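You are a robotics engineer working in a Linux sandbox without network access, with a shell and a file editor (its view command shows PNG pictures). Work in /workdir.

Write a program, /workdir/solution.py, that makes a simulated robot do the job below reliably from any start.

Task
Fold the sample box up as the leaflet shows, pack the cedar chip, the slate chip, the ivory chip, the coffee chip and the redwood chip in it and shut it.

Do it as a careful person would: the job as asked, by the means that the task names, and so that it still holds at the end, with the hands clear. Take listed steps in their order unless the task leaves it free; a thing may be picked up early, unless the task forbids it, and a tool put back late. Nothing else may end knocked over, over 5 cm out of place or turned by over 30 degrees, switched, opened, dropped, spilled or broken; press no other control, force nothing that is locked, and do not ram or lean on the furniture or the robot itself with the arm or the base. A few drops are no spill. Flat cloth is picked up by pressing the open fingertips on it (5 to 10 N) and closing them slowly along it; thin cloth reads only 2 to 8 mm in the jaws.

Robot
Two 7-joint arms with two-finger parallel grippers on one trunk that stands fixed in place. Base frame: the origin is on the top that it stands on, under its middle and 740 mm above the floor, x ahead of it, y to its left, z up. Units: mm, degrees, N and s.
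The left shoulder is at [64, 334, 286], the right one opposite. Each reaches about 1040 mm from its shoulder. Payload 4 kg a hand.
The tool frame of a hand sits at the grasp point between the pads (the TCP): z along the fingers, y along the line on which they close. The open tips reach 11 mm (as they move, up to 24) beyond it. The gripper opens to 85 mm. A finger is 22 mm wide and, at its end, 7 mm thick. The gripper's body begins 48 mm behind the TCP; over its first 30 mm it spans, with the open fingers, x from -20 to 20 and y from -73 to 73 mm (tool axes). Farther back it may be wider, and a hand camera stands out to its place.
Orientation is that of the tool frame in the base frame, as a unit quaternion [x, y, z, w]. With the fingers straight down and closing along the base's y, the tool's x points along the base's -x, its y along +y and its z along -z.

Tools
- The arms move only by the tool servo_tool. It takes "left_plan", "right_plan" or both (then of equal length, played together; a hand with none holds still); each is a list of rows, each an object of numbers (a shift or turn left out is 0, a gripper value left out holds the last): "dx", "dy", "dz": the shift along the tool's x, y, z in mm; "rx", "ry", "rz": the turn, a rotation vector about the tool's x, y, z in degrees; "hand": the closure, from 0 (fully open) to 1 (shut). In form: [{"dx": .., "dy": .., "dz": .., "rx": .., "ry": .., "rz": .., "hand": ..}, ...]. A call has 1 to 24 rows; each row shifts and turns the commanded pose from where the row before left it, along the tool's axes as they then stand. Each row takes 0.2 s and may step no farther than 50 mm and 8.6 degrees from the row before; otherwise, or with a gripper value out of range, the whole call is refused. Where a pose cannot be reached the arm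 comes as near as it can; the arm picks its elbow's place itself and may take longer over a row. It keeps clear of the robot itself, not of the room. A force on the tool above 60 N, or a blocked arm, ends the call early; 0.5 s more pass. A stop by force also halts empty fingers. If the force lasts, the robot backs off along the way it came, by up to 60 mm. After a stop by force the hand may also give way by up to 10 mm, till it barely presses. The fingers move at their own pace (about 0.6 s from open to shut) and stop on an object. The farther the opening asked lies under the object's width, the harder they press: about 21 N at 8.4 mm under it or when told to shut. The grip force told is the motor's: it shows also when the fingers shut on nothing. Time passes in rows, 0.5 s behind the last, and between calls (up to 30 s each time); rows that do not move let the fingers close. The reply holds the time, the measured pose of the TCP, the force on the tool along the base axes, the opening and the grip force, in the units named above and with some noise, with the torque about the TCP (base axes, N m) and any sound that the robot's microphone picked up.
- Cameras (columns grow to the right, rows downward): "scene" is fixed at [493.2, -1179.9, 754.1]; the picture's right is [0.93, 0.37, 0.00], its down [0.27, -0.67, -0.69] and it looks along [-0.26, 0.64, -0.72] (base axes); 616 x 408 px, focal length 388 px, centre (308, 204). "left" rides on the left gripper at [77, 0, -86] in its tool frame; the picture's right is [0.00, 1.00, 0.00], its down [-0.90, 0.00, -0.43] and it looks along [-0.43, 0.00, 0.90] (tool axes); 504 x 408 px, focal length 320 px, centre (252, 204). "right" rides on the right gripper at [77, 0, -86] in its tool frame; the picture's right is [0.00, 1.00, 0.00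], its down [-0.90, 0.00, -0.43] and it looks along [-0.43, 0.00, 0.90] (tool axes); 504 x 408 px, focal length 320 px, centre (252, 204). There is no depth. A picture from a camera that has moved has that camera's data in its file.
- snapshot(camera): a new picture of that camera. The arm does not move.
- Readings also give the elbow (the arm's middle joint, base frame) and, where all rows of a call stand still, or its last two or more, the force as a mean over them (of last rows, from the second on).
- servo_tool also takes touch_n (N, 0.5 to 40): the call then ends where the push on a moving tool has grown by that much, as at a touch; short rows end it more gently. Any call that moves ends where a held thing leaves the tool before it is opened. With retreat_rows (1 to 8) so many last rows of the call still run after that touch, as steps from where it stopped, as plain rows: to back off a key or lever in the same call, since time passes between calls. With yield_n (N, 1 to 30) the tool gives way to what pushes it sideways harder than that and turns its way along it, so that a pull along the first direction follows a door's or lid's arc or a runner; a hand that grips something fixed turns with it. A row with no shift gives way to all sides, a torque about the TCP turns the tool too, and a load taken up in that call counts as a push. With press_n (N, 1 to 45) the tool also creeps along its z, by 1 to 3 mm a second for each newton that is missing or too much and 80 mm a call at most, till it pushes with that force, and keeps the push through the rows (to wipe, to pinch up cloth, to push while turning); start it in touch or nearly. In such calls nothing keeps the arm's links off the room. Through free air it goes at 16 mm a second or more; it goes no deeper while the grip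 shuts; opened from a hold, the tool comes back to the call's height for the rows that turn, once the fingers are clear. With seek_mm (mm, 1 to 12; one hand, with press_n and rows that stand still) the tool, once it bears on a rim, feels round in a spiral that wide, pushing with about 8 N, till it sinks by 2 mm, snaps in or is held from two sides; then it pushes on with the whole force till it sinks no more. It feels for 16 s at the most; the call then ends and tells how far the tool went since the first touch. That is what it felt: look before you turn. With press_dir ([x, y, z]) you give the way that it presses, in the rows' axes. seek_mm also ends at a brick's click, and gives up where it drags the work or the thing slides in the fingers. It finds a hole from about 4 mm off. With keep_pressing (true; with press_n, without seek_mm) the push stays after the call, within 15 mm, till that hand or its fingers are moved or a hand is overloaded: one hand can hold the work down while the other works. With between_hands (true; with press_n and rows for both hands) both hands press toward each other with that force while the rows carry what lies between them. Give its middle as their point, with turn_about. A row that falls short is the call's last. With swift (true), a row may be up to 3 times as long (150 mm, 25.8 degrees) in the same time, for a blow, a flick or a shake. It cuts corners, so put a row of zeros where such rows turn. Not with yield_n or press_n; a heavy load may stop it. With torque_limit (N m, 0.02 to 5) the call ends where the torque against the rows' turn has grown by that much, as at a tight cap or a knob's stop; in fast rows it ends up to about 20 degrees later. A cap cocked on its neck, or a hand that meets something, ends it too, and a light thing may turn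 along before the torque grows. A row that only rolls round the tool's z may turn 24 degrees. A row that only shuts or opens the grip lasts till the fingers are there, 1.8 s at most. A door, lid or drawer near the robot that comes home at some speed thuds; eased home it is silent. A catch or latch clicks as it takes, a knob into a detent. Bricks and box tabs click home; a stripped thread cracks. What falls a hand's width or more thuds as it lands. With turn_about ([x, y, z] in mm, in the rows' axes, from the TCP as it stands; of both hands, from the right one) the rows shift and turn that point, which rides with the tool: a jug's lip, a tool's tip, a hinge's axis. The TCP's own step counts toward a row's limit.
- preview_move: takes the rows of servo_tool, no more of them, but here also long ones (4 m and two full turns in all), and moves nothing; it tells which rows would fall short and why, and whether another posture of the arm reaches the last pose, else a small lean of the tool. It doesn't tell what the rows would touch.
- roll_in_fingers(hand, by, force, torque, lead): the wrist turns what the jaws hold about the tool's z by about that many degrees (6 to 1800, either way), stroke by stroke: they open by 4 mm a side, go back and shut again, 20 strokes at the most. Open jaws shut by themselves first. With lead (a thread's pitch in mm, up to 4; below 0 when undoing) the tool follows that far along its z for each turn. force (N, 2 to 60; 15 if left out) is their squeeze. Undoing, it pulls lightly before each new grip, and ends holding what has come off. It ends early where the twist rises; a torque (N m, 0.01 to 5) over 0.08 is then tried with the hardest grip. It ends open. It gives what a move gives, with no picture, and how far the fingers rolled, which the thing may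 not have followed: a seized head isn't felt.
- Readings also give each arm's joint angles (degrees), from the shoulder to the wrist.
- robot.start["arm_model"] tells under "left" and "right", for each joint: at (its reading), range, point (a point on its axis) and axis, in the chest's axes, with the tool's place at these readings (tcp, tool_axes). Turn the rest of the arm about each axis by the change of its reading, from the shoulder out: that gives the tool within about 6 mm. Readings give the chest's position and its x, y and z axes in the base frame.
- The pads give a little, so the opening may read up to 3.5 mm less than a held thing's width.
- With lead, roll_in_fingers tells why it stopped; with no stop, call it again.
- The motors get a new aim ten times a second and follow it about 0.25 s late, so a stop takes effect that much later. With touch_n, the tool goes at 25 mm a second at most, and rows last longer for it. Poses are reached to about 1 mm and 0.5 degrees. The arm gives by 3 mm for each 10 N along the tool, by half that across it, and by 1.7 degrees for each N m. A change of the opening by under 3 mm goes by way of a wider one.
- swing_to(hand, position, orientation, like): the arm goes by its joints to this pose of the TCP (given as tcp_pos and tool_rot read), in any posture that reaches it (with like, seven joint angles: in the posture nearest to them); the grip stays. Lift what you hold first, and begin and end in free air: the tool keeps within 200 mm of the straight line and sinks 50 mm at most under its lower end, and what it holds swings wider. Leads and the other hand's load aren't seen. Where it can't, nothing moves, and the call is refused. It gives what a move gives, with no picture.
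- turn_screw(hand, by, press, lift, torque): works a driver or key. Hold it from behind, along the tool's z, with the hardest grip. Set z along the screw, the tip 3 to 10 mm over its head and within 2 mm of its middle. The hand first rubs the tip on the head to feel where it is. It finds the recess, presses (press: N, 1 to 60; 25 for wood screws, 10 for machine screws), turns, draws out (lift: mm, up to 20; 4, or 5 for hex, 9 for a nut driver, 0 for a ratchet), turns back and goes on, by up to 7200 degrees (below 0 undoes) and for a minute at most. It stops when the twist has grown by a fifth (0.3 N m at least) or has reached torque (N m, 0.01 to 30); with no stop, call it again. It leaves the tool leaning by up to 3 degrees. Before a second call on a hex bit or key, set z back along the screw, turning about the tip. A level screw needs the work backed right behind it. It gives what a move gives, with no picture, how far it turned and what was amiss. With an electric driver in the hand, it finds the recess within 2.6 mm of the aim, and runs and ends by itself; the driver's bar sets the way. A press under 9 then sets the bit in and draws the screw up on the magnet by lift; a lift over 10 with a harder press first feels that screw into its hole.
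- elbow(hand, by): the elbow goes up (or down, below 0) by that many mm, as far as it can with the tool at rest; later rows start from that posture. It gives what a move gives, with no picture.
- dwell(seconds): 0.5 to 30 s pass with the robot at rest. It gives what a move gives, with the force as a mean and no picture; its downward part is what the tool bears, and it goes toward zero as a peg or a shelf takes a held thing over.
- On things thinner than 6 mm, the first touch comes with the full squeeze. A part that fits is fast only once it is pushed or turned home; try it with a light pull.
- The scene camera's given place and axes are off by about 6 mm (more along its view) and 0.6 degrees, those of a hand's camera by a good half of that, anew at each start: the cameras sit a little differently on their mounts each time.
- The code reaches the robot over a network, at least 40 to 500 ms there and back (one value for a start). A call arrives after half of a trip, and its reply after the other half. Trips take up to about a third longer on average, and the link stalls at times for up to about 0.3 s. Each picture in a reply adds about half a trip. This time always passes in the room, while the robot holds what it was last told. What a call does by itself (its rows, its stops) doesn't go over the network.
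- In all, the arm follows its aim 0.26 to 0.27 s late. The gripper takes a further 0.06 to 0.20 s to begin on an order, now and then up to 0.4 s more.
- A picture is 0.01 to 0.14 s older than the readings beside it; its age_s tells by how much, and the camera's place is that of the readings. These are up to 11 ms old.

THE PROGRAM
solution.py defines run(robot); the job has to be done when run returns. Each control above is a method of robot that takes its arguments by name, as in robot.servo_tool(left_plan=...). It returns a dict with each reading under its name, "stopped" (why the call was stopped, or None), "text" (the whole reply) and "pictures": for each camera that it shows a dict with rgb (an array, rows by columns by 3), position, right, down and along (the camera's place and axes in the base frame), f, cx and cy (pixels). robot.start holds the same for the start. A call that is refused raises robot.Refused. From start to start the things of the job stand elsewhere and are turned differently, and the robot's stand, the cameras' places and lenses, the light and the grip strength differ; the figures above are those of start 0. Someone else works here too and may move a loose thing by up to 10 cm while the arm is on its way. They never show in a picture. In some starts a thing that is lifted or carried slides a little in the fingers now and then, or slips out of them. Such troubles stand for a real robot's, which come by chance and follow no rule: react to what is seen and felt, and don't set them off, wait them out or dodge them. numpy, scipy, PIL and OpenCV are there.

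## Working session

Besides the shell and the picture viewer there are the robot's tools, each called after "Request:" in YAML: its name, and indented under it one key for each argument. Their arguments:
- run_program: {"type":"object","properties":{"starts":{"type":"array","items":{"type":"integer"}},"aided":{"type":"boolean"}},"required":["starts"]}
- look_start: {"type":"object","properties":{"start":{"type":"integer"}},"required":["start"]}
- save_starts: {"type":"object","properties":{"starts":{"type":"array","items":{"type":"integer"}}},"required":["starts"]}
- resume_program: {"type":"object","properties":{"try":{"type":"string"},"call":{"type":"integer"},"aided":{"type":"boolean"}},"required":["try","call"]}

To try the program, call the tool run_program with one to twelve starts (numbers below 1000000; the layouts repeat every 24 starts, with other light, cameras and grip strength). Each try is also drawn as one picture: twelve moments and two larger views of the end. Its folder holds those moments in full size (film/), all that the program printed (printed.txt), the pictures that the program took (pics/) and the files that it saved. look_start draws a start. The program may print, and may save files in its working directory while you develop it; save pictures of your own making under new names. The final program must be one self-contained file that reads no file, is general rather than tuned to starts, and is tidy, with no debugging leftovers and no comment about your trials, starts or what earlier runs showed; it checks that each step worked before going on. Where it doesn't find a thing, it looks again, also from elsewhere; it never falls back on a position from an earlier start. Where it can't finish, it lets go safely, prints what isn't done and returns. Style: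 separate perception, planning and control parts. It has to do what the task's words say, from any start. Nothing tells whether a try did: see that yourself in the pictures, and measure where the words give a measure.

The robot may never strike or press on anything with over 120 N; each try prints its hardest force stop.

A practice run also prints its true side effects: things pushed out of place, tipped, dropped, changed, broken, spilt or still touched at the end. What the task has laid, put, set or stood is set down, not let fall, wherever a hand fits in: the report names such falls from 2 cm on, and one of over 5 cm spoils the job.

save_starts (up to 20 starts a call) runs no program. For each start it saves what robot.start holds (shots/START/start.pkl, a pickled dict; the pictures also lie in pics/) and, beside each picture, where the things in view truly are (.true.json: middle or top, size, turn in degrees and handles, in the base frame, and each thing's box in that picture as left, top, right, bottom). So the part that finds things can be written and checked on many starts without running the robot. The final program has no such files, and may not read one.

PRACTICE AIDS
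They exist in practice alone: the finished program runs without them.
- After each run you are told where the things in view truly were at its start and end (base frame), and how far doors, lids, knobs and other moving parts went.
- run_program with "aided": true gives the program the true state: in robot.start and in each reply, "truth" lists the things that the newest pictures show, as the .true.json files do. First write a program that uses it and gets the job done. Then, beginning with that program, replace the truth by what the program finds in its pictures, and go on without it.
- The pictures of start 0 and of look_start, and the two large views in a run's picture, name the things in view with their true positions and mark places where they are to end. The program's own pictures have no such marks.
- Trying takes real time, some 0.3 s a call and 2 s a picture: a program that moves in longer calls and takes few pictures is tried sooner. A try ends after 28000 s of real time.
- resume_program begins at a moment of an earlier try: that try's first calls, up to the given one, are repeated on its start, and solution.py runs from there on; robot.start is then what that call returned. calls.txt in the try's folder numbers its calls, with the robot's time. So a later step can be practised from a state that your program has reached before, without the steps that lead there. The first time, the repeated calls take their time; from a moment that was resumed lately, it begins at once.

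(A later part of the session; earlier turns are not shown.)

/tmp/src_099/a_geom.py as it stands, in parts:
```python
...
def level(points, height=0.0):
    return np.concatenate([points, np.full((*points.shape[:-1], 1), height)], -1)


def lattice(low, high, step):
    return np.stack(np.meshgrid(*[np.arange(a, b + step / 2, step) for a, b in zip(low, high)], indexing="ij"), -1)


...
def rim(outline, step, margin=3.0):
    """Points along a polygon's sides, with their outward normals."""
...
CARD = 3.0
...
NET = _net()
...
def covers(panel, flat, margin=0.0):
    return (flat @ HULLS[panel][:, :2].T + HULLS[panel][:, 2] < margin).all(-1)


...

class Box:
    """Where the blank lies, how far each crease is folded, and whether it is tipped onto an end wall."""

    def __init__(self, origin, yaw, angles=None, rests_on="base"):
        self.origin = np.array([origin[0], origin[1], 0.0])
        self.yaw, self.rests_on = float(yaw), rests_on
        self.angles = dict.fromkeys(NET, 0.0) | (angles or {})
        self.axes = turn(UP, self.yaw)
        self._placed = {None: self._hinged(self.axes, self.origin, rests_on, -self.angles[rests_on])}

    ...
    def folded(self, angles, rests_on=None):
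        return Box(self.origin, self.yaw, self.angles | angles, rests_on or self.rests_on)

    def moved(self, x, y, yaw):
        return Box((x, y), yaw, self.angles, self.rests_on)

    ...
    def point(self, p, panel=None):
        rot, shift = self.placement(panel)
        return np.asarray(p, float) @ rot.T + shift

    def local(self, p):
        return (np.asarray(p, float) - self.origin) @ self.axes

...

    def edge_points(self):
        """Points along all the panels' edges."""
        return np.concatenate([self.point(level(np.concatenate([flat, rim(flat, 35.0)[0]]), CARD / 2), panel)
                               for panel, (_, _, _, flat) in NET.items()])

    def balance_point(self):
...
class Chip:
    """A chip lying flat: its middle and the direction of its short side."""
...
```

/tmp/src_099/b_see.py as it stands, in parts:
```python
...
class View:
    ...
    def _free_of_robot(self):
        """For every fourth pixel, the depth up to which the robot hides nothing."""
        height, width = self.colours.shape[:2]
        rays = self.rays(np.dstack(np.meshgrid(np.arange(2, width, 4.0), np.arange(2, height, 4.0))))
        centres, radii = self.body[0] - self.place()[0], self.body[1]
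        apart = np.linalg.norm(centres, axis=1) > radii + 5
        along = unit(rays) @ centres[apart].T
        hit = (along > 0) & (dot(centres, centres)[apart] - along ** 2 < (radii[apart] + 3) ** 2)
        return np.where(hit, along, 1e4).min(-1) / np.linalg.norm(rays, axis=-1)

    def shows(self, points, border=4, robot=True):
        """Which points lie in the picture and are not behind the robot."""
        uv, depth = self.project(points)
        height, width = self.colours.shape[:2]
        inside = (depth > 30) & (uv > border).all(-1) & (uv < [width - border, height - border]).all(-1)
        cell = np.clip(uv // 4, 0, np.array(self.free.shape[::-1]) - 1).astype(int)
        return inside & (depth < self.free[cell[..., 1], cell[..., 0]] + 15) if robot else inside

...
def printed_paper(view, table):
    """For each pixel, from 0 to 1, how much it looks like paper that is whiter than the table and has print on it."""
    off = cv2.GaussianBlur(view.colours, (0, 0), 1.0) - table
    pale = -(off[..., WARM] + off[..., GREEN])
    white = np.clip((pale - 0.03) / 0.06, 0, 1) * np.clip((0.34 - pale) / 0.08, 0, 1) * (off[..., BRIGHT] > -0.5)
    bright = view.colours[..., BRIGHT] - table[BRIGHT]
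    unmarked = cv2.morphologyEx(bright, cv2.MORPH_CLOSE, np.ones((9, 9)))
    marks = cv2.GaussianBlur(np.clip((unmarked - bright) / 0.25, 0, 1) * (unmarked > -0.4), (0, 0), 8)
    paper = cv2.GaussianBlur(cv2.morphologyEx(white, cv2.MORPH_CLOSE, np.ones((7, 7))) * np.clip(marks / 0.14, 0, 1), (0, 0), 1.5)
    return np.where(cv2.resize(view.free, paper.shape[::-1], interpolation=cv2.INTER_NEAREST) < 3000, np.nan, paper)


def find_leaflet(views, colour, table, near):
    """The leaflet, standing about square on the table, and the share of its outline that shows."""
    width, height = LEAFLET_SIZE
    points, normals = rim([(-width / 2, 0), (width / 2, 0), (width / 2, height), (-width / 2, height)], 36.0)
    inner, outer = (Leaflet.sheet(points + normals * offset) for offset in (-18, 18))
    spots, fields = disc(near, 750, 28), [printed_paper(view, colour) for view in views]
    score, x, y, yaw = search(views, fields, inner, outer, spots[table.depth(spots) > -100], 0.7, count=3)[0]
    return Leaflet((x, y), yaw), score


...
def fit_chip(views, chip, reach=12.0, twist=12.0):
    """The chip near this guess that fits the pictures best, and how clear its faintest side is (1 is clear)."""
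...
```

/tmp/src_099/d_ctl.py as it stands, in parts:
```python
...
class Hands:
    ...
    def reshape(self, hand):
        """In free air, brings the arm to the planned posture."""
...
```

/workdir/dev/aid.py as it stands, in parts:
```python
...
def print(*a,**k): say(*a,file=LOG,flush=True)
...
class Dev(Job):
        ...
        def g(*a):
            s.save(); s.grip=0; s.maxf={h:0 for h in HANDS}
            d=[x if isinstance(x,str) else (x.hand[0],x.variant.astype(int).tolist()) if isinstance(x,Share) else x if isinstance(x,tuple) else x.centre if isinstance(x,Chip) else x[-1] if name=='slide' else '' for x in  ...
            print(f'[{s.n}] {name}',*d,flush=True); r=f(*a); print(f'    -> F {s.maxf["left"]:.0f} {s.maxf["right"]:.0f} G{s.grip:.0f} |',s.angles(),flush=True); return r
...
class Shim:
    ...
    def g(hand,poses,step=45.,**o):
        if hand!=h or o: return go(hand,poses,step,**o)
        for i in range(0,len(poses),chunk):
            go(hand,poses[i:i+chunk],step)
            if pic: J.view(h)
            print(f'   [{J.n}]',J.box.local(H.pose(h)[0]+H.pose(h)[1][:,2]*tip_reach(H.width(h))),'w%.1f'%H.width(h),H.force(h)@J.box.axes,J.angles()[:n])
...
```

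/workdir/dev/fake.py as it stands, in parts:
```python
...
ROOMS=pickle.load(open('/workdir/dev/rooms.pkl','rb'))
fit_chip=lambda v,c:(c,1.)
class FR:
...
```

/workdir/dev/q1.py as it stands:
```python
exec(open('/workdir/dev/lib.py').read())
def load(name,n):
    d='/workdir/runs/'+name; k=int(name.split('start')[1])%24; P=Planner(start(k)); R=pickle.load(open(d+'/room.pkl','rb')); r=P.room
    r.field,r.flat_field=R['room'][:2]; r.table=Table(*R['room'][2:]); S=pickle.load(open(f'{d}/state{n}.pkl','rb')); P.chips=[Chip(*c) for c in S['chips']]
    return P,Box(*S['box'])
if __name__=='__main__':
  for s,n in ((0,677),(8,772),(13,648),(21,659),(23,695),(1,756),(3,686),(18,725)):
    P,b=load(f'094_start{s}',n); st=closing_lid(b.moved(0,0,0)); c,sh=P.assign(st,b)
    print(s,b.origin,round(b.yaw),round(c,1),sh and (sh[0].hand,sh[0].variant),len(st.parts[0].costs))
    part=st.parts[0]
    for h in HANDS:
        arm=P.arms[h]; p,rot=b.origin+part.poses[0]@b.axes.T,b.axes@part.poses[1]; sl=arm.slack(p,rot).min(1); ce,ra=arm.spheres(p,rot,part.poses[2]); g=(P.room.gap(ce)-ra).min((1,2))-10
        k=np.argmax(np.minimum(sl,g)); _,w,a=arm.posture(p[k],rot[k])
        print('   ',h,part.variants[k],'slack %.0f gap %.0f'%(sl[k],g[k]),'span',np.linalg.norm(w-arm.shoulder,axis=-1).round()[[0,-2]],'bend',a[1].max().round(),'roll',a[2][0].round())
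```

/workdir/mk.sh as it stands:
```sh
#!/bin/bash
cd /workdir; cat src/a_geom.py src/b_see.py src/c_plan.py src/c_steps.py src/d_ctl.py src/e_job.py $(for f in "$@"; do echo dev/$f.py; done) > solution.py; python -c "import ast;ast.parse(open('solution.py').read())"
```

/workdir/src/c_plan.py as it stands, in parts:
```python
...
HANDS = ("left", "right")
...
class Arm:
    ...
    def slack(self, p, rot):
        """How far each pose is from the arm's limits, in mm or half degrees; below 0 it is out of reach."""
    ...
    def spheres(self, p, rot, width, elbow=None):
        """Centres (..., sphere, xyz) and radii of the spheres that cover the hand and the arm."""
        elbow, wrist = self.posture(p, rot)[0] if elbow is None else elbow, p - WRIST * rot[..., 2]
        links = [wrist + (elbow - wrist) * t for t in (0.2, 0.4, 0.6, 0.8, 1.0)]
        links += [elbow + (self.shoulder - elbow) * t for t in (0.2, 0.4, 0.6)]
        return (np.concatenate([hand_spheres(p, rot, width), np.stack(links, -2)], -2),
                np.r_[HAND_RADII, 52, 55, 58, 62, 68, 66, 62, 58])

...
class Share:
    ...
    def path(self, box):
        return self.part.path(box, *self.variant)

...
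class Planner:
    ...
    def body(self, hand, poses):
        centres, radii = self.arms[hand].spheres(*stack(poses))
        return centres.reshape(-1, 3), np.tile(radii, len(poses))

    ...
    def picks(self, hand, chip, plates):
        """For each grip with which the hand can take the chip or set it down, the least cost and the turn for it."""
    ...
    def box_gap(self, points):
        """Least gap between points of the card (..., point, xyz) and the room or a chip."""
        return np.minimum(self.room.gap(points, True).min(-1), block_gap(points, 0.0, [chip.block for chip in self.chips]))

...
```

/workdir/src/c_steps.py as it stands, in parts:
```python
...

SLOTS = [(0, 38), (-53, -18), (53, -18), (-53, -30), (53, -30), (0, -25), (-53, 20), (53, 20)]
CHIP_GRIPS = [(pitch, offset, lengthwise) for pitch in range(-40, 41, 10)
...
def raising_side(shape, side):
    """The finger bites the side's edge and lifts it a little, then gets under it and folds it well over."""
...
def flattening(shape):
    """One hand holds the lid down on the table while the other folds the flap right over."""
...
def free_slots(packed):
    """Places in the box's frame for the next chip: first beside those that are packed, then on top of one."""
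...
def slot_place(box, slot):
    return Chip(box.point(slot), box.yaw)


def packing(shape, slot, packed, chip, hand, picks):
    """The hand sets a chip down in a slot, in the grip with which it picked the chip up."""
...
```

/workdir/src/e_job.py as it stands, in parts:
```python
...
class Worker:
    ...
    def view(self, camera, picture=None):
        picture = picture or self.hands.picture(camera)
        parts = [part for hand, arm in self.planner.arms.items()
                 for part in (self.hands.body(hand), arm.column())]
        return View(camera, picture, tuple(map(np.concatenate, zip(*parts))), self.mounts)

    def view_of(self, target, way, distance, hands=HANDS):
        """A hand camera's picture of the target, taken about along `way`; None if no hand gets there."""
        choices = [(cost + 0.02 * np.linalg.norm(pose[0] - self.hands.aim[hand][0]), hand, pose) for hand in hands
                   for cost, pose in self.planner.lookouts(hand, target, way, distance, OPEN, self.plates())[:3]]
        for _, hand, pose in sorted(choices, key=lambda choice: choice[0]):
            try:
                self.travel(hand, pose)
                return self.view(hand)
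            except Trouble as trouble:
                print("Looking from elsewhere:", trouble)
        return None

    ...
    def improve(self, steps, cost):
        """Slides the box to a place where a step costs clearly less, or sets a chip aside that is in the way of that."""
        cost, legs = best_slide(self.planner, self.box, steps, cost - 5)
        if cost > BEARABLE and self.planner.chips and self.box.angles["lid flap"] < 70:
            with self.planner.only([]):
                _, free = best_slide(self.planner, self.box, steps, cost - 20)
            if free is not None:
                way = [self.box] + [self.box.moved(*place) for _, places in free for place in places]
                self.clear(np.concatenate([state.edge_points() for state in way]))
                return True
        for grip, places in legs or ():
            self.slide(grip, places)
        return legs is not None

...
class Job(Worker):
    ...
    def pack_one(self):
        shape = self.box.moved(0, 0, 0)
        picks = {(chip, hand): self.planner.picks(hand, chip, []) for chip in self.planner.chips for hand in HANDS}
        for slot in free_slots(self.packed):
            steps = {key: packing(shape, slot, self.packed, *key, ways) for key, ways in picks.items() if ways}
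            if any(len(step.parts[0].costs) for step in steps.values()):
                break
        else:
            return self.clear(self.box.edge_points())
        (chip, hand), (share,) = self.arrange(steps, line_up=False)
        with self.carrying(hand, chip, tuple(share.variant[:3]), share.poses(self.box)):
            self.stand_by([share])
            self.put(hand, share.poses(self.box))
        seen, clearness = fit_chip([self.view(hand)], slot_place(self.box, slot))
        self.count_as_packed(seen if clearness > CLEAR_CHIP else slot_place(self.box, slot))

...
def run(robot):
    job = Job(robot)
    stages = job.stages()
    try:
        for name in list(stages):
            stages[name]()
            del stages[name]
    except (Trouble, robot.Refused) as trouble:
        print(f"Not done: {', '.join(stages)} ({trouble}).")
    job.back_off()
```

View /workdir/pics/a.png

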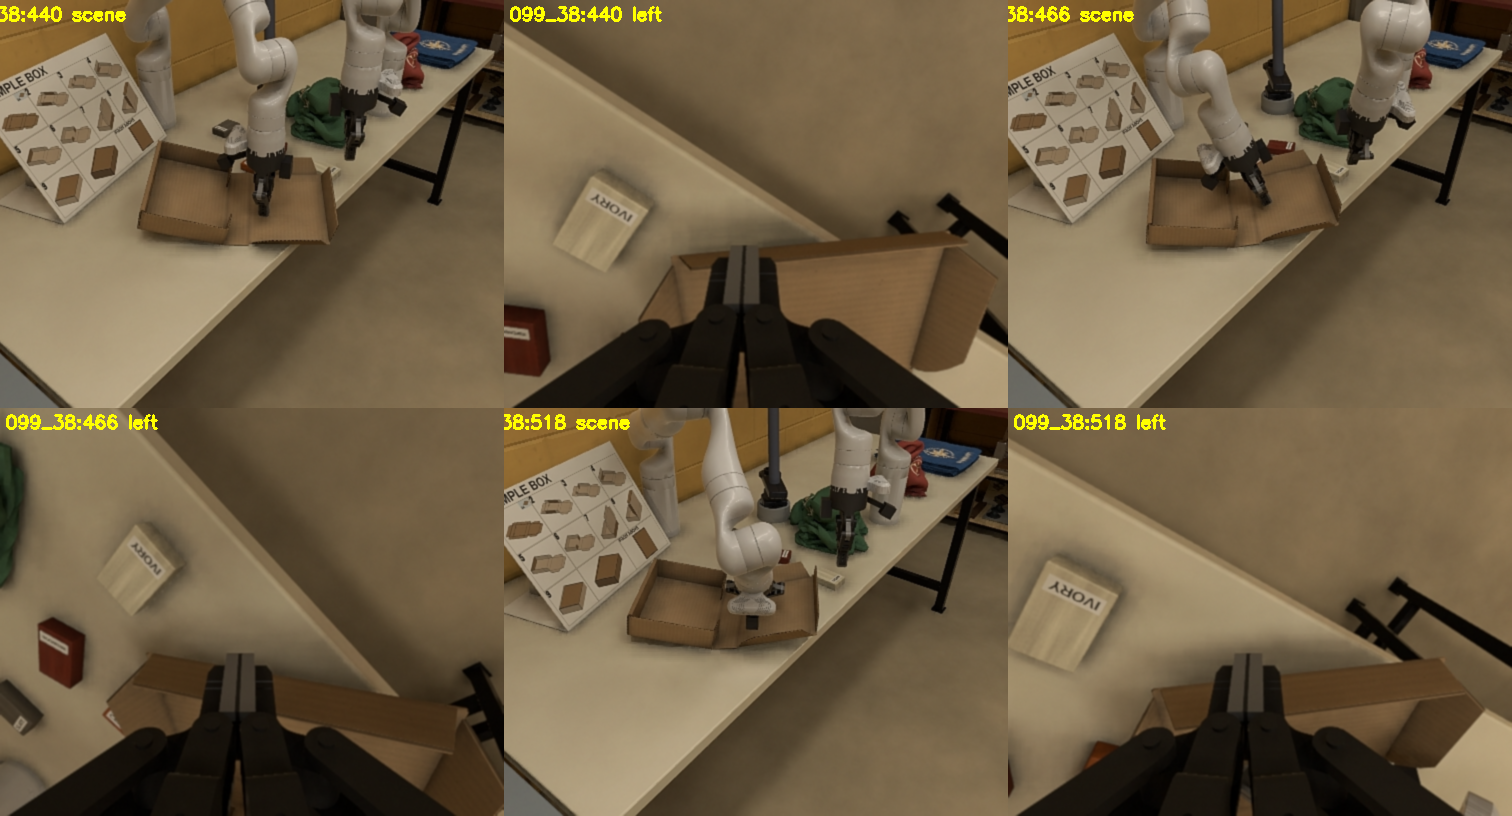

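```bash
cd /workdir && cat > dev/chipmoves.py <<'EOF'
import pickle,glob,sys,numpy as np
for d in sys.argv[1:]:
    last={}; out=[]
    log=[l for l in open(d+'/log.txt') if l.startswith('[') and l[1].isdigit()]
    for f in sorted(glob.glob(d+'/loc*.pkl')):
        S=pickle.load(open(f,'rb')); n=S['n']
        for name,t in S['T'].items():
            if 'chip' in name:
                c=np.array(t['centre'])
                if name in last and np.linalg.norm(c-last[name][0])>5:
                    acts=[l.split(']')[0][1:]+l.split(']')[1].split('(')[0].split('[')[0].rstrip() for l in log if last[name][1]-25<=int(l[1:].split(']')[0])<=n]
                    if not any('pack_one' in a or 'set_aside' in a for a in acts): out.append(f"{name[:4]} {last[name][1]}-{n} {last[name][0][:2]}>{c[:2]} {acts[-2:]}")
                if name in S['fresh'] or name not in last: last[name]=(c,n)
    print(d[5:],*out,sep='\n   ')
EOF
python dev/chipmoves.py runs/099_start* runs/095_start*
```

```text
099_start102
   ceda 584-589 [ 214. -548.]>[ 214. -309.] ['578 slide']
   slat 584-589 [ 310. -587.]>[ 310. -347.] ['578 slide']
   ivor 584-589 [ 282. -516.]>[ 282. -276.] ['578 slide']
   coff 584-589 [ 311. -589.]>[ 311. -349.] ['578 slide']
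   redw 584-589 [ 215. -547.]>[ 215. -308.] ['578 slide']
   ceda 615-620 [ 213. -311.]>[ 256. -175.] ['596 crease_lid lid', '607 slide']
   slat 615-620 [ 309. -348.]>[ 334. -242.] ['596 crease_lid lid', '607 slide']
   ivor 615-620 [ 280. -277.]>[ 331. -166.] ['596 crease_lid lid', '607 slide']
   coff 615-620 [ 310. -350.]>[ 334. -244.] ['596 crease_lid lid', '607 slide']
   redw 615-620 [ 214. -309.]>[ 257. -173.] ['596 crease_lid lid', '607 slide']
   ceda 631-639 [ 256. -175.]>[ 252. -180.] ['607 slide', '628 tuck lid']
   slat 631-639 [ 334. -242.]>[ 330. -247.] ['607 slide', '628 tuck lid']
   coff 631-639 [ 334. -244.]>[ 330. -249.] ['607 slide', '628 tuck lid']
   redw 631-639 [ 257. -173.]>[ 254. -178.] ['607 slide', '628 tuck lid']
099_start127
099_start140
   ceda 695-704 [ 383. -277.]>[ 306. -248.] ['682 crease_lid lid', '691 slide']
   slat 695-704 [ 278. -270.]>[ 315. -352.] ['682 crease_lid lid', '691 slide']
   coff 695-704 [ 385. -274.]>[ 304. -247.] ['682 crease_lid lid', '691 slide']
   redw 695-704 [ 277. -270.]>[ 315. -354.] ['682 crease_lid lid', '691 slide']
   ivor 695-704 [ 329. -328.]>[ 365. -293.] ['682 crease_lid lid', '691 slide']
   ceda 713-721 [ 306. -248.]>[ 297. -250.] ['691 slide', '710 tuck lid']
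   slat 713-721 [ 315. -352.]>[ 308. -354.] ['691 slide', '710 tuck lid']
   coff 713-721 [ 304. -247.]>[ 294. -248.] ['691 slide', '710 tuck lid']
   redw 713-721 [ 315. -354.]>[ 309. -355.] ['691 slide', '710 tuck lid']
   ivor 713-721 [ 365. -293.]>[ 358. -293.] ['691 slide', '710 tuck lid']
099_start33
   redw 708-724 [ 327. -186.]>[ 327. -186.] ['724 crease_lid lid']
   ceda 738-743 [ 313. -290.]>[ 353. -292.] ['724 crease_lid lid', '734 slide']
   slat 738-743 [ 373. -244.]>[ 369. -219.] ['724 crease_lid lid', '734 slide']
   ivor 738-743 [ 316. -289.]>[ 353. -290.] ['724 crease_lid lid', '734 slide']
   coff 738-743 [ 324. -186.]>[ 295. -206.] ['724 crease_lid lid', '734 slide']
   redw 738-743 [ 325. -185.]>[ 295. -205.] ['724 crease_lid lid', '734 slide']
   ceda 757-764 [ 353. -292.]>[ 349. -297.] ['734 slide', '754 tuck lid']
   slat 757-764 [ 369. -219.]>[ 365. -223.] ['734 slide', '754 tuck lid']
   coff 757-764 [ 295. -206.]>[ 290. -211.] ['734 slide', '754 tuck lid']
   redw 757-764 [ 295. -205.]>[ 291. -210.] ['734 slide', '754 tuck lid']
099_start35
   slat 577-590 [ 192. -428.]>[ 193. -427.] ['582 slide']
   ceda 590-595 [ 193. -422.]>[ 323. -441.] ['582 slide']
   slat 590-595 [ 193. -427.]>[ 319. -443.] ['582 slide']
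   ivor 590-595 [ 242. -478.]>[ 299. -511.] ['582 slide']
   coff 590-595 [ 179. -528.]>[ 224. -481.] ['582 slide']
   redw 590-595 [ 179. -527.]>[ 225. -481.] ['582 slide']
   ceda 621-626 [ 323. -440.]>[ 255. -190.] ['603 crease_lid lid', '612 slide']
   slat 621-626 [ 319. -443.]>[ 257. -195.] ['603 crease_lid lid', '612 slide']
   ivor 621-626 [ 299. -511.]>[ 320. -227.] ['603 crease_lid lid', '612 slide']
   coff 621-626 [ 224. -480.]>[ 278. -295.] ['603 crease_lid lid', '612 slide']
   redw 621-626 [ 225. -481.]>[ 279. -294.] ['603 crease_lid lid', '612 slide']
   ceda 639-646 [ 255. -190.]>[ 248. -191.] ['636 tuck lid']
   slat 639-646 [ 257. -195.]>[ 251. -195.] ['636 tuck lid']
   ivor 639-646 [ 320. -227.]>[ 314. -227.] ['636 tuck lid']
   coff 639-646 [ 278. -295.]>[ 270. -296.] ['636 tuck lid']
   redw 639-646 [ 279. -294.]>[ 272. -294.] ['636 tuck lid']
099_start36
   ceda 649-654 [ 262. -492.]>[ 304. -370.] ['643 slide']
   slat 649-654 [ 166. -447.]>[ 208. -326.] ['643 slide']
   coff 649-654 [ 165. -454.]>[ 206. -332.] ['643 slide']
   redw 649-654 [ 238. -420.]>[ 280. -298.] ['643 slide']
   ivor 649-654 [ 262. -491.]>[ 304. -369.] ['643 slide']
   ceda 679-684 [ 303. -373.]>[ 309. -270.] ['663 crease_lid lid', '673 slide']
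   slat 679-684 [ 206. -329.]>[ 263. -174.] ['663 crease_lid lid', '673 slide']
   coff 679-684 [ 206. -335.]>[ 258. -179.] ['663 crease_lid lid', '673 slide']
   redw 679-684 [ 278. -301.]>[ 336. -199.] ['663 crease_lid lid', '673 slide']
   ivor 679-684 [ 303. -371.]>[ 310. -268.] ['663 crease_lid lid', '673 slide']
   ceda 692-700 [ 309. -270.]>[ 303. -274.] ['673 slide', '689 tuck lid']
   slat 692-700 [ 263. -174.]>[ 254. -180.] ['673 slide', '689 tuck lid']
   coff 692-700 [ 258. -179.]>[ 252. -183.] ['673 slide', '689 tuck lid']
   redw 692-700 [ 336. -199.]>[ 329. -202.] ['673 slide', '689 tuck lid']
   ivor 692-700 [ 310. -268.]>[ 305. -271.] ['673 slide', '689 tuck lid']
099_start38
   coff 413-540 [491. -56.]>[472. -70.] ['514 flatten lid flap', '540 flatten lid flap']
   coff 544-552 [473. -69.]>[477. -65.] ['540 flatten lid flap']
   ceda 753-758 [ 549. -355.]>[ 416. -339.] ['749 slide']
   slat 753-758 [ 492. -264.]>[ 466. -244.] ['749 slide']
   ivor 753-758 [ 547. -356.]>[ 414. -338.] ['749 slide']
   coff 753-758 [ 493. -265.]>[ 466. -246.] ['749 slide']
   redw 753-758 [ 565. -282.]>[ 487. -317.] ['749 slide']
   ceda 787-792 [ 413. -337.]>[ 386. -272.] ['768 crease_lid lid', '778 slide']
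   slat 787-792 [ 463. -243.]>[ 329. -181.] ['768 crease_lid lid', '778 slide']
   ivor 787-792 [ 411. -337.]>[ 385. -273.] ['768 crease_lid lid', '778 slide']
   coff 787-792 [ 464. -245.]>[ 331. -182.] ['768 crease_lid lid', '778 slide']
   redw 787-792 [ 484. -315.]>[ 403. -199.] ['768 crease_lid lid', '778 slide']
   slat 801-811 [ 329. -181.]>[ 324. -184.] ['778 slide', '798 tuck lid']
   coff 801-811 [ 331. -182.]>[ 326. -184.] ['778 slide', '798 tuck lid']
   redw 801-811 [ 403. -199.]>[ 398. -200.] ['778 slide', '798 tuck lid']
099_start39
   coff 334-340 [ 313. -238.]>[ 311. -230.] ['324 square right side', '326 slide']
   ceda 707-712 [ 311. -580.]>[ 267. -479.] ['703 slide', '712 slide']
   slat 707-712 [ 298. -656.]>[ 345. -478.] ['703 slide', '712 slide']
   ivor 707-712 [ 312. -579.]>[ 266. -478.] ['703 slide', '712 slide']
   coff 707-712 [ 224. -638.]>[ 339. -555.] ['703 slide', '712 slide']
   redw 707-712 [ 223. -639.]>[ 341. -555.] ['703 slide', '712 slide']
   ceda 725-730 [ 267. -479.]>[ 277. -304.] ['703 slide', '712 slide']
   slat 725-730 [ 345. -478.]>[ 350. -330.] ['703 slide', '712 slide']
   ivor 725-730 [ 266. -478.]>[ 276. -303.] ['703 slide', '712 slide']
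   coff 725-730 [ 339. -555.]>[ 319. -400.] ['703 slide', '712 slide']
   redw 725-730 [ 341. -555.]>[ 320. -401.] ['703 slide', '712 slide']
   ceda 741-748 [ 277. -304.]>[ 270. -305.] ['738 tuck lid']
   slat 741-748 [ 350. -330.]>[ 345. -329.] ['738 tuck lid']
   ivor 741-748 [ 276. -303.]>[ 270. -303.] ['738 tuck lid']
   coff 741-748 [ 319. -400.]>[ 313. -400.] ['738 tuck lid']
   redw 741-748 [ 320. -401.]>[ 315. -400.] ['738 tuck lid']
099_start40
   ceda 641-646 [ 212. -485.]>[ 324. -307.] ['624 crease_lid lid', '634 slide']
   slat 641-646 [ 310. -454.]>[ 311. -205.] ['624 crease_lid lid', '634 slide']
   ivor 641-646 [ 310. -454.]>[ 311. -205.] ['624 crease_lid lid', '634 slide']
   coff 641-646 [ 272. -532.]>[ 381. -256.] ['624 crease_lid lid', '634 slide']
   redw 641-646 [ 209. -486.]>[ 325. -310.] ['624 crease_lid lid', '634 slide']
   slat 659-669 [ 311. -205.]>[ 304. -207.] ['634 slide', '656 tuck lid']
   ivor 659-669 [ 311. -205.]>[ 306. -207.] ['634 slide', '656 tuck lid']
   coff 659-669 [ 381. -256.]>[ 375. -257.] ['634 slide', '656 tuck lid']
   redw 659-669 [ 325. -310.]>[ 320. -313.] ['634 slide', '656 tuck lid']
099_start41
   slat 613-621 [ 37. 638.]>[ 40. 637.] ['618 slide']
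   ceda 621-626 [ 77. 545.]>[173. 568.] ['618 slide']
   slat 621-626 [ 40. 637.]>[ 88. 516.] ['618 slide']
   ivor 621-626 [ 77. 547.]>[170. 568.] ['618 slide']
   redw 621-626 [112. 614.]>[ 99. 591.] ['618 slide']
   coff 621-626 [ 38. 642.]>[ 84. 513.] ['618 slide']
   ceda 648-653 [175. 565.]>[211. 339.] ['643 slide', '653 slide']
   slat 648-653 [ 91. 514.]>[159. 425.] ['643 slide', '653 slide']
   ivor 648-653 [173. 565.]>[211. 342.] ['643 slide', '653 slide']
   redw 648-653 [101. 589.]>[234. 414.] ['643 slide', '653 slide']
   coff 648-653 [ 86. 510.]>[155. 429.] ['643 slide', '653 slide']
   ceda 661-666 [211. 339.]>[157. 127.] ['643 slide', '653 slide']
   slat 661-666 [159. 425.]>[220. 204.] ['643 slide', '653 slide']
   ivor 661-666 [211. 342.]>[160. 128.] ['643 slide', '653 slide']
   redw 661-666 [234. 414.]>[235. 130.] ['643 slide', '653 slide']
   coff 661-666 [155. 429.]>[223. 209.] ['643 slide', '653 slide']
   slat 676-684 [220. 204.]>[215. 205.] ['653 slide', '673 tuck lid']
   ivor 676-684 [160. 128.]>[155. 130.] ['653 slide', '673 tuck lid']
   coff 676-684 [223. 209.]>[218. 211.] ['653 slide', '673 tuck lid']
095_start26
   ceda 648-657 [ 305. -395.]>[ 264. -243.] ['633 crease_lid lid', '644 slide']
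   slat 648-657 [ 250. -447.]>[ 324. -289.] ['633 crease_lid lid', '644 slide']
   ivor 648-657 [ 200. -391.]>[ 277. -347.] ['633 crease_lid lid', '644 slide']
   coff 648-657 [ 202. -390.]>[ 275. -346.] ['633 crease_lid lid', '644 slide']
   redw 648-657 [ 306. -396.]>[ 264. -242.] ['633 crease_lid lid', '644 slide']
   ceda 666-674 [ 264. -243.]>[ 255. -246.] ['644 slide', '663 tuck lid']
   slat 666-674 [ 324. -289.]>[ 317. -291.] ['644 slide', '663 tuck lid']
   ivor 666-674 [ 277. -347.]>[ 270. -350.] ['644 slide', '663 tuck lid']
   coff 666-674 [ 275. -346.]>[ 270. -349.] ['644 slide', '663 tuck lid']
   redw 666-674 [ 264. -242.]>[ 257. -245.] ['644 slide', '663 tuck lid']
095_start28
   ceda 697-705 [ 60. 506.]>[378. 107.] ['682 crease_lid lid', '692 slide']
   slat 697-705 [139. 574.]>[458. 175.] ['682 crease_lid lid', '692 slide']
   ivor 697-705 [139. 575.]>[458. 175.] ['682 crease_lid lid', '692 slide']
   coff 697-705 [ 64. 591.]>[383. 192.] ['682 crease_lid lid', '692 slide']
   redw 697-705 [ 55. 512.]>[373. 113.] ['682 crease_lid lid', '692 slide']
   ceda 714-725 [378. 107.]>[386.  95.] ['692 slide', '711 tuck lid']
   ivor 714-725 [458. 175.]>[461. 167.] ['692 slide', '711 tuck lid']
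095_start29
   ceda 615-621 [ 278. -598.]>[ 320. -240.] ['597 crease_lid lid', '607 slide']
   slat 615-621 [ 337. -550.]>[ 262. -189.] ['597 crease_lid lid', '607 slide']
   ivor 615-621 [ 232. -539.]>[ 268. -295.] ['597 crease_lid lid', '607 slide']
   coff 615-621 [ 232. -537.]>[ 267. -296.] ['597 crease_lid lid', '607 slide']
   redw 615-621 [ 334. -547.]>[ 259. -193.] ['597 crease_lid lid', '607 slide']
   ceda 633-641 [ 320. -240.]>[ 301. -240.] ['630 tuck lid']
   slat 633-641 [ 262. -189.]>[ 239. -194.] ['630 tuck lid']
   ivor 633-641 [ 268. -295.]>[ 254. -299.] ['630 tuck lid']
   coff 633-641 [ 267. -296.]>[ 253. -300.] ['630 tuck lid']
   redw 633-641 [ 259. -193.]>[ 238. -198.] ['630 tuck lid']
095_start30
   ceda 586-592 [ 225. -554.]>[ 300. -224.] ['568 crease_lid lid', '577 slide']
   slat 586-592 [ 171. -494.]>[ 250. -287.] ['568 crease_lid lid', '577 slide']
   ivor 586-592 [ 274. -497.]>[ 236. -185.] ['568 crease_lid lid', '577 slide']
   coff 586-592 [ 273. -495.]>[ 234. -187.] ['568 crease_lid lid', '577 slide']
   redw 586-592 [ 171. -489.]>[ 245. -288.] ['568 crease_lid lid', '577 slide']
   ceda 605-613 [ 300. -224.]>[ 293. -223.] ['602 tuck lid']
   slat 605-613 [ 250. -287.]>[ 243. -288.] ['602 tuck lid']
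   ivor 605-613 [ 236. -185.]>[ 228. -186.] ['602 tuck lid']
   coff 605-613 [ 234. -187.]>[ 225. -188.] ['602 tuck lid']
   redw 605-613 [ 245. -288.]>[ 239. -288.] ['602 tuck lid']
095_start31
   ceda 600-605 [ 234. -670.]>[ 190. -588.] ['594 slide']
   slat 600-605 [ 231. -597.]>[ 256. -622.] ['594 slide']
   ivor 600-605 [ 161. -595.]>[ 291. -562.] ['594 slide']
   coff 600-605 [ 232. -673.]>[ 190. -585.] ['594 slide']
   redw 600-605 [ 162. -594.]>[ 291. -563.] ['594 slide']
   ceda 636-641 [ 189. -589.]>[ 258. -557.] ['617 crease_lid lid', '631 slide']
   slat 636-641 [ 255. -622.]>[ 280. -487.] ['617 crease_lid lid', '631 slide']
   ivor 636-641 [ 290. -563.]>[ 215. -462.] ['617 crease_lid lid', '631 slide']
   coff 636-641 [ 189. -585.]>[ 253. -559.] ['617 crease_lid lid', '631 slide']
   redw 636-641 [ 291. -565.]>[ 216. -461.] ['617 crease_lid lid', '631 slide']
095_start34
   ceda 636-641 [ 211. -397.]>[ 301. -356.] ['619 crease_lid lid', '628 slide']
   slat 636-641 [ 255. -460.]>[ 334. -287.] ['619 crease_lid lid', '628 slide']
   ivor 636-641 [ 312. -413.]>[ 265. -261.] ['619 crease_lid lid', '628 slide']
   coff 636-641 [ 314. -408.]>[ 260. -261.] ['619 crease_lid lid', '628 slide']
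   redw 636-641 [ 209. -401.]>[ 305. -356.] ['619 crease_lid lid', '628 slide']
   ceda 652-660 [ 301. -356.]>[ 295. -360.] ['628 slide', '649 tuck lid']
   slat 652-660 [ 334. -287.]>[ 328. -290.] ['628 slide', '649 tuck lid']
   ivor 652-660 [ 265. -261.]>[ 259. -265.] ['628 slide', '649 tuck lid']
   coff 652-660 [ 260. -261.]>[ 252. -266.] ['628 slide', '649 tuck lid']
   redw 652-660 [ 305. -356.]>[ 300. -360.] ['628 slide', '649 tuck lid']
095_start38
095_start41
095_start43
   ceda 585-593 [ 276. -624.]>[ 367. -484.] ['577 slide']
   slat 585-593 [ 325. -565.]>[ 342. -556.] ['577 slide']
   ivor 585-593 [ 378. -599.]>[ 280. -543.] ['577 slide']
   coff 585-593 [ 382. -612.]>[ 272. -532.] ['577 slide']
   redw 585-593 [ 276. -623.]>[ 367. -484.] ['577 slide']
   ceda 624-629 [ 367. -483.]>[ 285. -409.] ['602 crease_lid lid', '616 slide']
   slat 624-629 [ 342. -555.]>[ 360. -421.] ['602 crease_lid lid', '616 slide']
   ivor 624-629 [ 280. -542.]>[ 358. -485.] ['602 crease_lid lid', '616 slide']
   coff 624-629 [ 272. -532.]>[ 349. -495.] ['602 crease_lid lid', '616 slide']
   redw 624-629 [ 366. -484.]>[ 286. -410.] ['602 crease_lid lid', '616 slide']
   ivor 637-645 [ 358. -485.]>[ 353. -486.] ['616 slide', '634 tuck lid']
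   coff 637-645 [ 349. -495.]>[ 343. -496.] ['616 slide', '634 tuck lid']
095_start46
   ceda 574-579 [ 451. -327.]>[ 416. -269.] ['559 crease_lid lid', '568 slide']
   slat 574-579 [ 451. -328.]>[ 416. -269.] ['559 crease_lid lid', '568 slide']
   ivor 574-579 [ 542. -378.]>[ 484. -348.] ['559 crease_lid lid', '568 slide']
   coff 574-579 [ 541. -379.]>[ 484. -348.] ['559 crease_lid lid', '568 slide']
   redw 574-579 [ 524. -307.]>[ 492. -275.] ['559 crease_lid lid', '568 slide']
   ceda 590-600 [ 416. -269.]>[ 410. -271.] ['568 slide', '587 tuck lid']
   slat 590-600 [ 416. -269.]>[ 408. -272.] ['568 slide', '587 tuck lid']
   ivor 590-600 [ 484. -348.]>[ 477. -350.] ['568 slide', '587 tuck lid']
   coff 590-600 [ 484. -348.]>[ 476. -352.] ['568 slide', '587 tuck lid']
   redw 590-600 [ 492. -275.]>[ 485. -277.] ['568 slide', '587 tuck lid']
```

```bash
cd /workdir && grep -E "^survey|seek" runs/099_start38/log.txt | cut -c1-200; grep -h "^survey" runs/09[4-9]*/log.txt | sed 's/.*\] \[/[/' | tr '\n' ' '; python - <<'EOF'
exec(open('/workdir/dev/q1.py').read().split("if __name__")[0])
P,b=load('099_start38',436); print([c.centre for c in P.chips]); 
st=flattening(b.moved(0,0,0)); print(P.box_gap(b.origin+st.swept@b.axes.T))
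EOF
```

```text
survey 13 [-0.5  0.3] 0.3 45.0 [402.2 306.6 276.3 973.5] [1, 1, 1, 2, 1]
  [592-597] seek [385.2  70.    9.5] 1 missing 0 [13, 1, 1, 2, 2]
  [610-613] seek [386.5  69.5   9.5] 1 missing 0 [13, 1, 1, 2, 1]
  [628-630] seek [385.   70.2   9.5] 1 missing 0 [13, 1, 1, 2, 1]
[1, 1, 1, 1, 1] [2, 1, 1, 1, 2] [2, 2, 2, 2, 1] [1, 1, 1, 1, 1] [2, 1, 1, 1, 1] [1, 1, 1, 1, 1] [1, 1, 1, 1, 1] [2, 1, 1, 6, 1] [2, 2, 2, 1, 1] [1, 1, 1, 1, 1] [1, 1, 1, 1, 1] [1, 1, 1, 1, 1] [2, 1, 1, 2, 1] [1, 1, 0, 1, 1] [1, 1, 1, 1, 1] [1, 1, 1, 1, 1] [1, 1, 1, 1, 2] [2, 1, 1, 1, 1] [1, 1, 1, 1, 1] [1, 1, 2, 1, 1] [1, 1, 1, 1, 10] [1, 1, 1, 5, 1] [1, 2, 1, 1, 1] [1, 1, 1, 2, 1] [1, 1, 1, 1, 1] [1, 1, 2, 1, 1] [1, 1, 1, 1, 1] [array([491.5, -56.2,   9.5]), array([345.5, -90.5,   9.5]), array([259. , -34.5,   9.5]), array([ 134.5, -144. ,    9.5]), array([385.2,  70. ,   9.5])]
13.848885518517346
```

View /tmp/a.png

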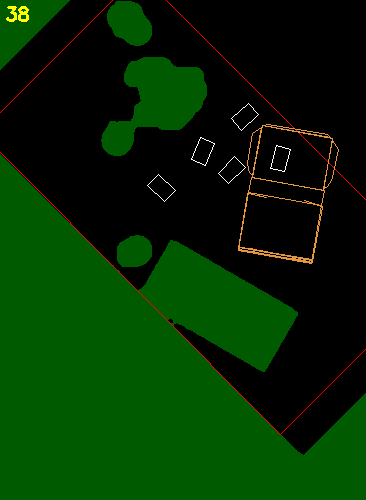

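```bash
cd /workdir && sed -n 86,100p runs/099_start140/calls.txt | cut -c1-200; ls runs/099_start140/loc00[89]* runs/099_start140/loc010*; python - <<'EOF'
exec(open('/workdir/dev/q1.py').read().split("if __name__")[0])
P,b=load('099_start140',84); print(b.origin,b.yaw)
for n in (88,94,102):
    try:
        S=pickle.load(open(f'/workdir/runs/099_start140/loc{n:04d}.pkl','rb')); print(n,S['box'][:2],S['T']['sample box']['centre'],S['T']['sample box']['yaw'],S['T']['sample box left side'].get('now'))
    except Exception as e: print(e)
st=raising_side(b.moved(0,0,0),'left side')
w=[p for s in st.parts[0].path(b.folded({'left side':20}),0,10,1) for p in s]; h=[p for s in st.parts[1].path(b,20,0,80,50,1) for p in s][-1]
hb=P.body('left',[h])
for p in w:
    c,r=P.arms['right'].spheres(*p); g=cdist(c,hb[0])-r[:,None]-hb[1]; i,j=np.unravel_index(g.argmin(),g.shape); print(b.local(p[0]),round(g.min()),i,j,end=' | ')
print(P.arms['left'].slack(*h[:2]))
EOF
```

```text
86 208.6 s servo_tool
87 208.7 s snapshot
88 208.8 s snapshot
89 211.0 s servo_tool
90 212.0 s servo_tool
91 212.8 s servo_tool
92 214.0 s servo_tool
93 215.1 s servo_tool
94 216.1 s servo_tool
95 216.9 s servo_tool
96 217.7 s servo_tool
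97 220.0 s servo_tool
98 223.6 s servo_tool
99 226.8 s servo_tool
100 229.1 s servo_tool
runs/099_start140/loc0084.pkl
runs/099_start140/loc0088.pkl
runs/099_start140/loc0102.pkl
runs/099_start140/loc0108.pkl
[ 247.3 -580.7    0. ] 175.44268246926856
88 (array([ 247.3, -580.7,    0. ]), 175.44268246926856) [249.0, -587.0, 2.0] 175.0 0.1
[Errno 2] No such file or directory: '/workdir/runs/099_start140/loc0094.pkl'
102 (array([ 248. , -585.5,    0. ]), 175.39595267157046) [228.0, -589.0, 2.0] 177.0 0.1
[-180.5    4.2   95.1] 128 5 8 | [-175.5    4.2   30.1] 95 20 8 | [-179.6    4.2   28.5] 97 20 8 | [-163.6    4.2   28.5] 86 20 8 | [-159.6    4.2   36.8] 88 20 8 | [-154.2    4.2   44.2] 89 20 8 | [-147.4    4.2   50.4] 86 7 8 | [-139.5    4.2   55.2] 80 7 8 | [-130.9    4.2   58.4] 73 7 8 | [-121.     4.2   64.6] 66 5 8 | [-111.1    4.2   63.7] 58 5 8 | [-101.8    4.2   60.2] 49 5 8 | [-93.7   4.2  54.5] 41 7 8 | [-87.3   4.2  46.9] 32 7 8 | [-84.8   4.2  42.2] 29 7 8 | [-107.5    4.2   65.1] 55 5 8 | [-132.5    4.2   80.1] 81 5 8 | [-132.5    4.2  125.1] 92 1 8 | 14.406543060533899
```

```bash
cd /workdir && python - <<'EOF'
import re
def sub(f,a,b,n=1):
    s=open(f).read(); assert a in s,(f,a); open(f,'w').write(s.replace(a,b))
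sub('src/a_geom.py','''    def edge_points(self):
        """Points along all the panels' edges."""
        return np.concatenate([self.point(level(np.concatenate([flat, rim(flat, 35.0)[0]]), CARD / 2), panel)
                               for panel, (_, _, _, flat) in NET.items()])
''','''    def card_points(self):
        """Points along all the panels' edges and over their faces."""
        return np.concatenate([self.point(level(spots, CARD / 2), panel) for panel, spots in PANEL_SPOTS.items()])
''')
sub('src/a_geom.py','''class Box:
''','''def _spots(panel):
    outline = NET[panel][3]
    face = lattice(outline.min(0) + 40, outline.max(0), 42).reshape(-1, 2)
    return np.concatenate([outline, rim(outline, 35.0)[0], face[covers(panel, face, -20)]])


PANEL_SPOTS = {panel: _spots(panel) for panel in NET}


class Box:
''')
for f in ('c_plan','e_job'): sub(f'src/{f}.py','edge_points','card_points')
sub('src/c_steps.py','''SLOTS = [(0, 38), (-53, -18), (53, -18), (-53, -30), (53, -30), (0, -25), (-53, 20), (53, 20)]''',
 '''SLOTS = [(0, 38), *((sign * x, y) for x in (53, 61, 69) for y in (-18, -30, 20) for sign in (-1, 1)), (0, -25)]''')
sub('src/e_job.py','''fit_chip([self.view(hand)], slot_place(self.box, slot))''','''fit_chip([self.view(hand)], slot_place(self.box, slot), twist=0.0)''')
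sub('src/b_see.py','''np.where(hit, along, 1e4).min(-1)''','''np.where(hit, along, np.inf).min(-1)''')
sub('src/b_see.py','''    """For each pixel, from 0 to 1, how much it looks like paper that is whiter than the table and has print on it."""''',
'''    """For each pixel, from 0 to 1, how much it looks like printed paper, whiter than the table; NaN on the robot."""''')
sub('src/b_see.py','''    paper = cv2.GaussianBlur(cv2.morphologyEx(white, cv2.MORPH_CLOSE, np.ones((7, 7))) * np.clip(marks / 0.14, 0, 1), (0, 0), 1.5)
    return np.where(cv2.resize(view.free, paper.shape[::-1], interpolation=cv2.INTER_NEAREST) < 3000, np.nan, paper)
''','''    paper = cv2.morphologyEx(white, cv2.MORPH_CLOSE, np.ones((7, 7))) * np.clip(marks / 0.14, 0, 1)
    robot = cv2.resize(np.isfinite(view.free).astype(np.uint8), paper.shape[::-1], interpolation=cv2.INTER_NEAREST)
    return np.where(robot, np.nan, cv2.GaussianBlur(paper, (0, 0), 1.5))
''')
sub('src/b_see.py','"""The leaflet, standing about square on the table, and the share of its outline that shows."""','"""The leaflet that stands on the table near a point, and the share of its outline that shows."""')
sub('src/e_job.py','''            except Trouble as trouble:
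                print("While backing off:", trouble)''','''            except (Trouble, hands.robot.Refused) as trouble:
                print("While backing off:", trouble)''')
sub('src/e_job.py','''    except (Trouble, robot.Refused) as trouble:
        print(f"Not done: {', '.join(stages)} ({trouble}).")''','''    except Exception as trouble:
        print(f"Not done: {', '.join(stages)} ({trouble!r}).")''')
EOF
python - <<'EOF'
exec(open('/workdir/dev/q1.py').read().split("if __name__")[0])
print({k:len(v) for k,v in PANEL_SPOTS.items()})
P,b=load('099_start38',436); st=flattening(b.moved(0,0,0)); print(P.box_gap(b.origin+st.swept@b.axes.T))
P,b=load('099_start127',559); S=pickle.load(open(f'/workdir/runs/099_start127/state559.pkl','rb')); packed=[Chip(*c) for c in S['extra']]
shape=b.moved(0,0,0); picks={(c,h):P.picks(h,c,[]) for c in P.chips for h in HANDS}; print([s[:2] for s in free_slots(packed)])
for k,w in picks.items(): print(k[1],len(w),[len(packing(shape,s,packed,*k,w).parts[0].costs) for s in free_slots(packed)] if w else '')
EOF
python dev/q3.py 102 140 127 0 3 138; (time python dev/fake.py) 2>&1 | cut -c1-150
```

```text
{'base': 38, 'front wall': 18, 'wall top': 16, 'inner wall': 26, 'back wall': 18, 'lid': 36, 'lid flap': 17, 'right side': 16, 'right front ear': 10, 'right back ear': 9, 'right lid wing': 14, 'left side': 16, 'left front ear': 10, 'left back ear': 9, 'left lid wing': 14}
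0.0
[array([-61., -18.]), array([-61., -30.]), array([-61.,  20.]), array([-69., -18.]), array([-69., -30.]), array([-69.,  20.])]
left 24 [0, 0, 6, 0, 0, 7]
right 1 [0, 0, 0, 0, 0, 0]
102(6) BAD 265 -65 s0.37 | 140(20) BAD 272 -107 s0.30 | 127(7) 14 0 s0.38 | 0(0) 6 1 s0.91 | 3(3) 11 2 s0.49 | 138(18) 28 0 s0.52
0   File "e_job", line 585, in pack |   File "e_job", line 606, in pack_one | TypeError: <lambda>() got an unexpected keyword argument 'twist' legs 8 
2   File "e_job", line 585, in pack |   File "e_job", line 606, in pack_one | TypeError: <lambda>() got an unexpected keyword argument 'twist' legs 9 
1   File "e_job", line 585, in pack |   File "e_job", line 606, in pack_one | TypeError: <lambda>() got an unexpected keyword argument 'twist' legs 8 
3   File "e_job", line 585, in pack |   File "e_job", line 606, in pack_one | TypeError: <lambda>() got an unexpected keyword argument 'twist' legs 9 
5   File "e_job", line 585, in pack |   File "e_job", line 606, in pack_one | TypeError: <lambda>() got an unexpected keyword argument 'twist' legs 8 
6   File "e_job", line 585, in pack |   File "e_job", line 606, in pack_one | TypeError: <lambda>() got an unexpected keyword argument 'twist' legs 8 
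4   File "e_job", line 585, in pack |   File "e_job", line 606, in pack_one | TypeError: <lambda>() got an unexpected keyword argument 'twist' legs 11
7   File "e_job", line 585, in pack |   File "e_job", line 606, in pack_one | TypeError: <lambda>() got an unexpected keyword argument 'twist' legs 8 
8   File "e_job", line 585, in pack |   File "e_job", line 606, in pack_one | TypeError: <lambda>() got an unexpected keyword argument 'twist' legs 11
9   File "e_job", line 585, in pack |   File "e_job", line 606, in pack_one | TypeError: <lambda>() got an unexpected keyword argument 'twist' legs 10
10   File "e_job", line 585, in pack |   File "e_job", line 606, in pack_one | TypeError: <lambda>() got an unexpected keyword argument 'twist' legs 1
11   File "e_job", line 585, in pack |   File "e_job", line 606, in pack_one | TypeError: <lambda>() got an unexpected keyword argument 'twist' legs 9
12   File "e_job", line 585, in pack |   File "e_job", line 606, in pack_one | TypeError: <lambda>() got an unexpected keyword argument 'twist' legs 1
13   File "e_job", line 585, in pack |   File "e_job", line 606, in pack_one | TypeError: <lambda>() got an unexpected keyword argument 'twist' legs 8
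14   File "e_job", line 585, in pack |   File "e_job", line 606, in pack_one | TypeError: <lambda>() got an unexpected keyword argument 'twist' legs 8
16   File "e_job", line 585, in pack |   File "e_job", line 606, in pack_one | TypeError: <lambda>() got an unexpected keyword argument 'twist' legs 8
15   File "e_job", line 585, in pack |   File "e_job", line 606, in pack_one | TypeError: <lambda>() got an unexpected keyword argument 'twist' legs 1
17   File "e_job", line 585, in pack |   File "e_job", line 606, in pack_one | TypeError: <lambda>() got an unexpected keyword argument 'twist' legs 1
19   File "e_job", line 585, in pack |   File "e_job", line 606, in pack_one | TypeError: <lambda>() got an unexpected keyword argument 'twist' legs 5
18   File "e_job", line 585, in pack |   File "e_job", line 606, in pack_one | TypeError: <lambda>() got an unexpected keyword argument 'twist' legs 9
20   File "e_job", line 585, in pack |   File "e_job", line 606, in pack_one | TypeError: <lambda>() got an unexpected keyword argument 'twist' legs 7
21   File "e_job", line 585, in pack |   File "e_job", line 606, in pack_one | TypeError: <lambda>() got an unexpected keyword argument 'twist' legs 9
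22   File "e_job", line 585, in pack |   File "e_job", line 606, in pack_one | TypeError: <lambda>() got an unexpected keyword argument 'twist' legs 7
23   File "e_job", line 585, in pack |   File "e_job", line 606, in pack_one | TypeError: <lambda>() got an unexpected keyword argument 'twist' legs 8

real	9m5.855s
user	15m49.485s
sys	1m16.048s
```

```bash
cd /workdir && sed -i 's/^fit_chip=lambda v,c:(c,1.)/fit_chip=lambda v,c,**k:(c,1.)/' dev/fake.py && ./mk.sh && python -m pyflakes solution.py; python -c "
import solution; print(len(open('solution.py').read().splitlines()))"; rm -rf /tmp/src_100; cp -r src /tmp/src_100; (nohup python dev/fake.py > /tmp/fake_all.txt 2>&1 &) ; sleep 1; echo started
```

```text
2587
started
python3.13: No module named pyflakes
```

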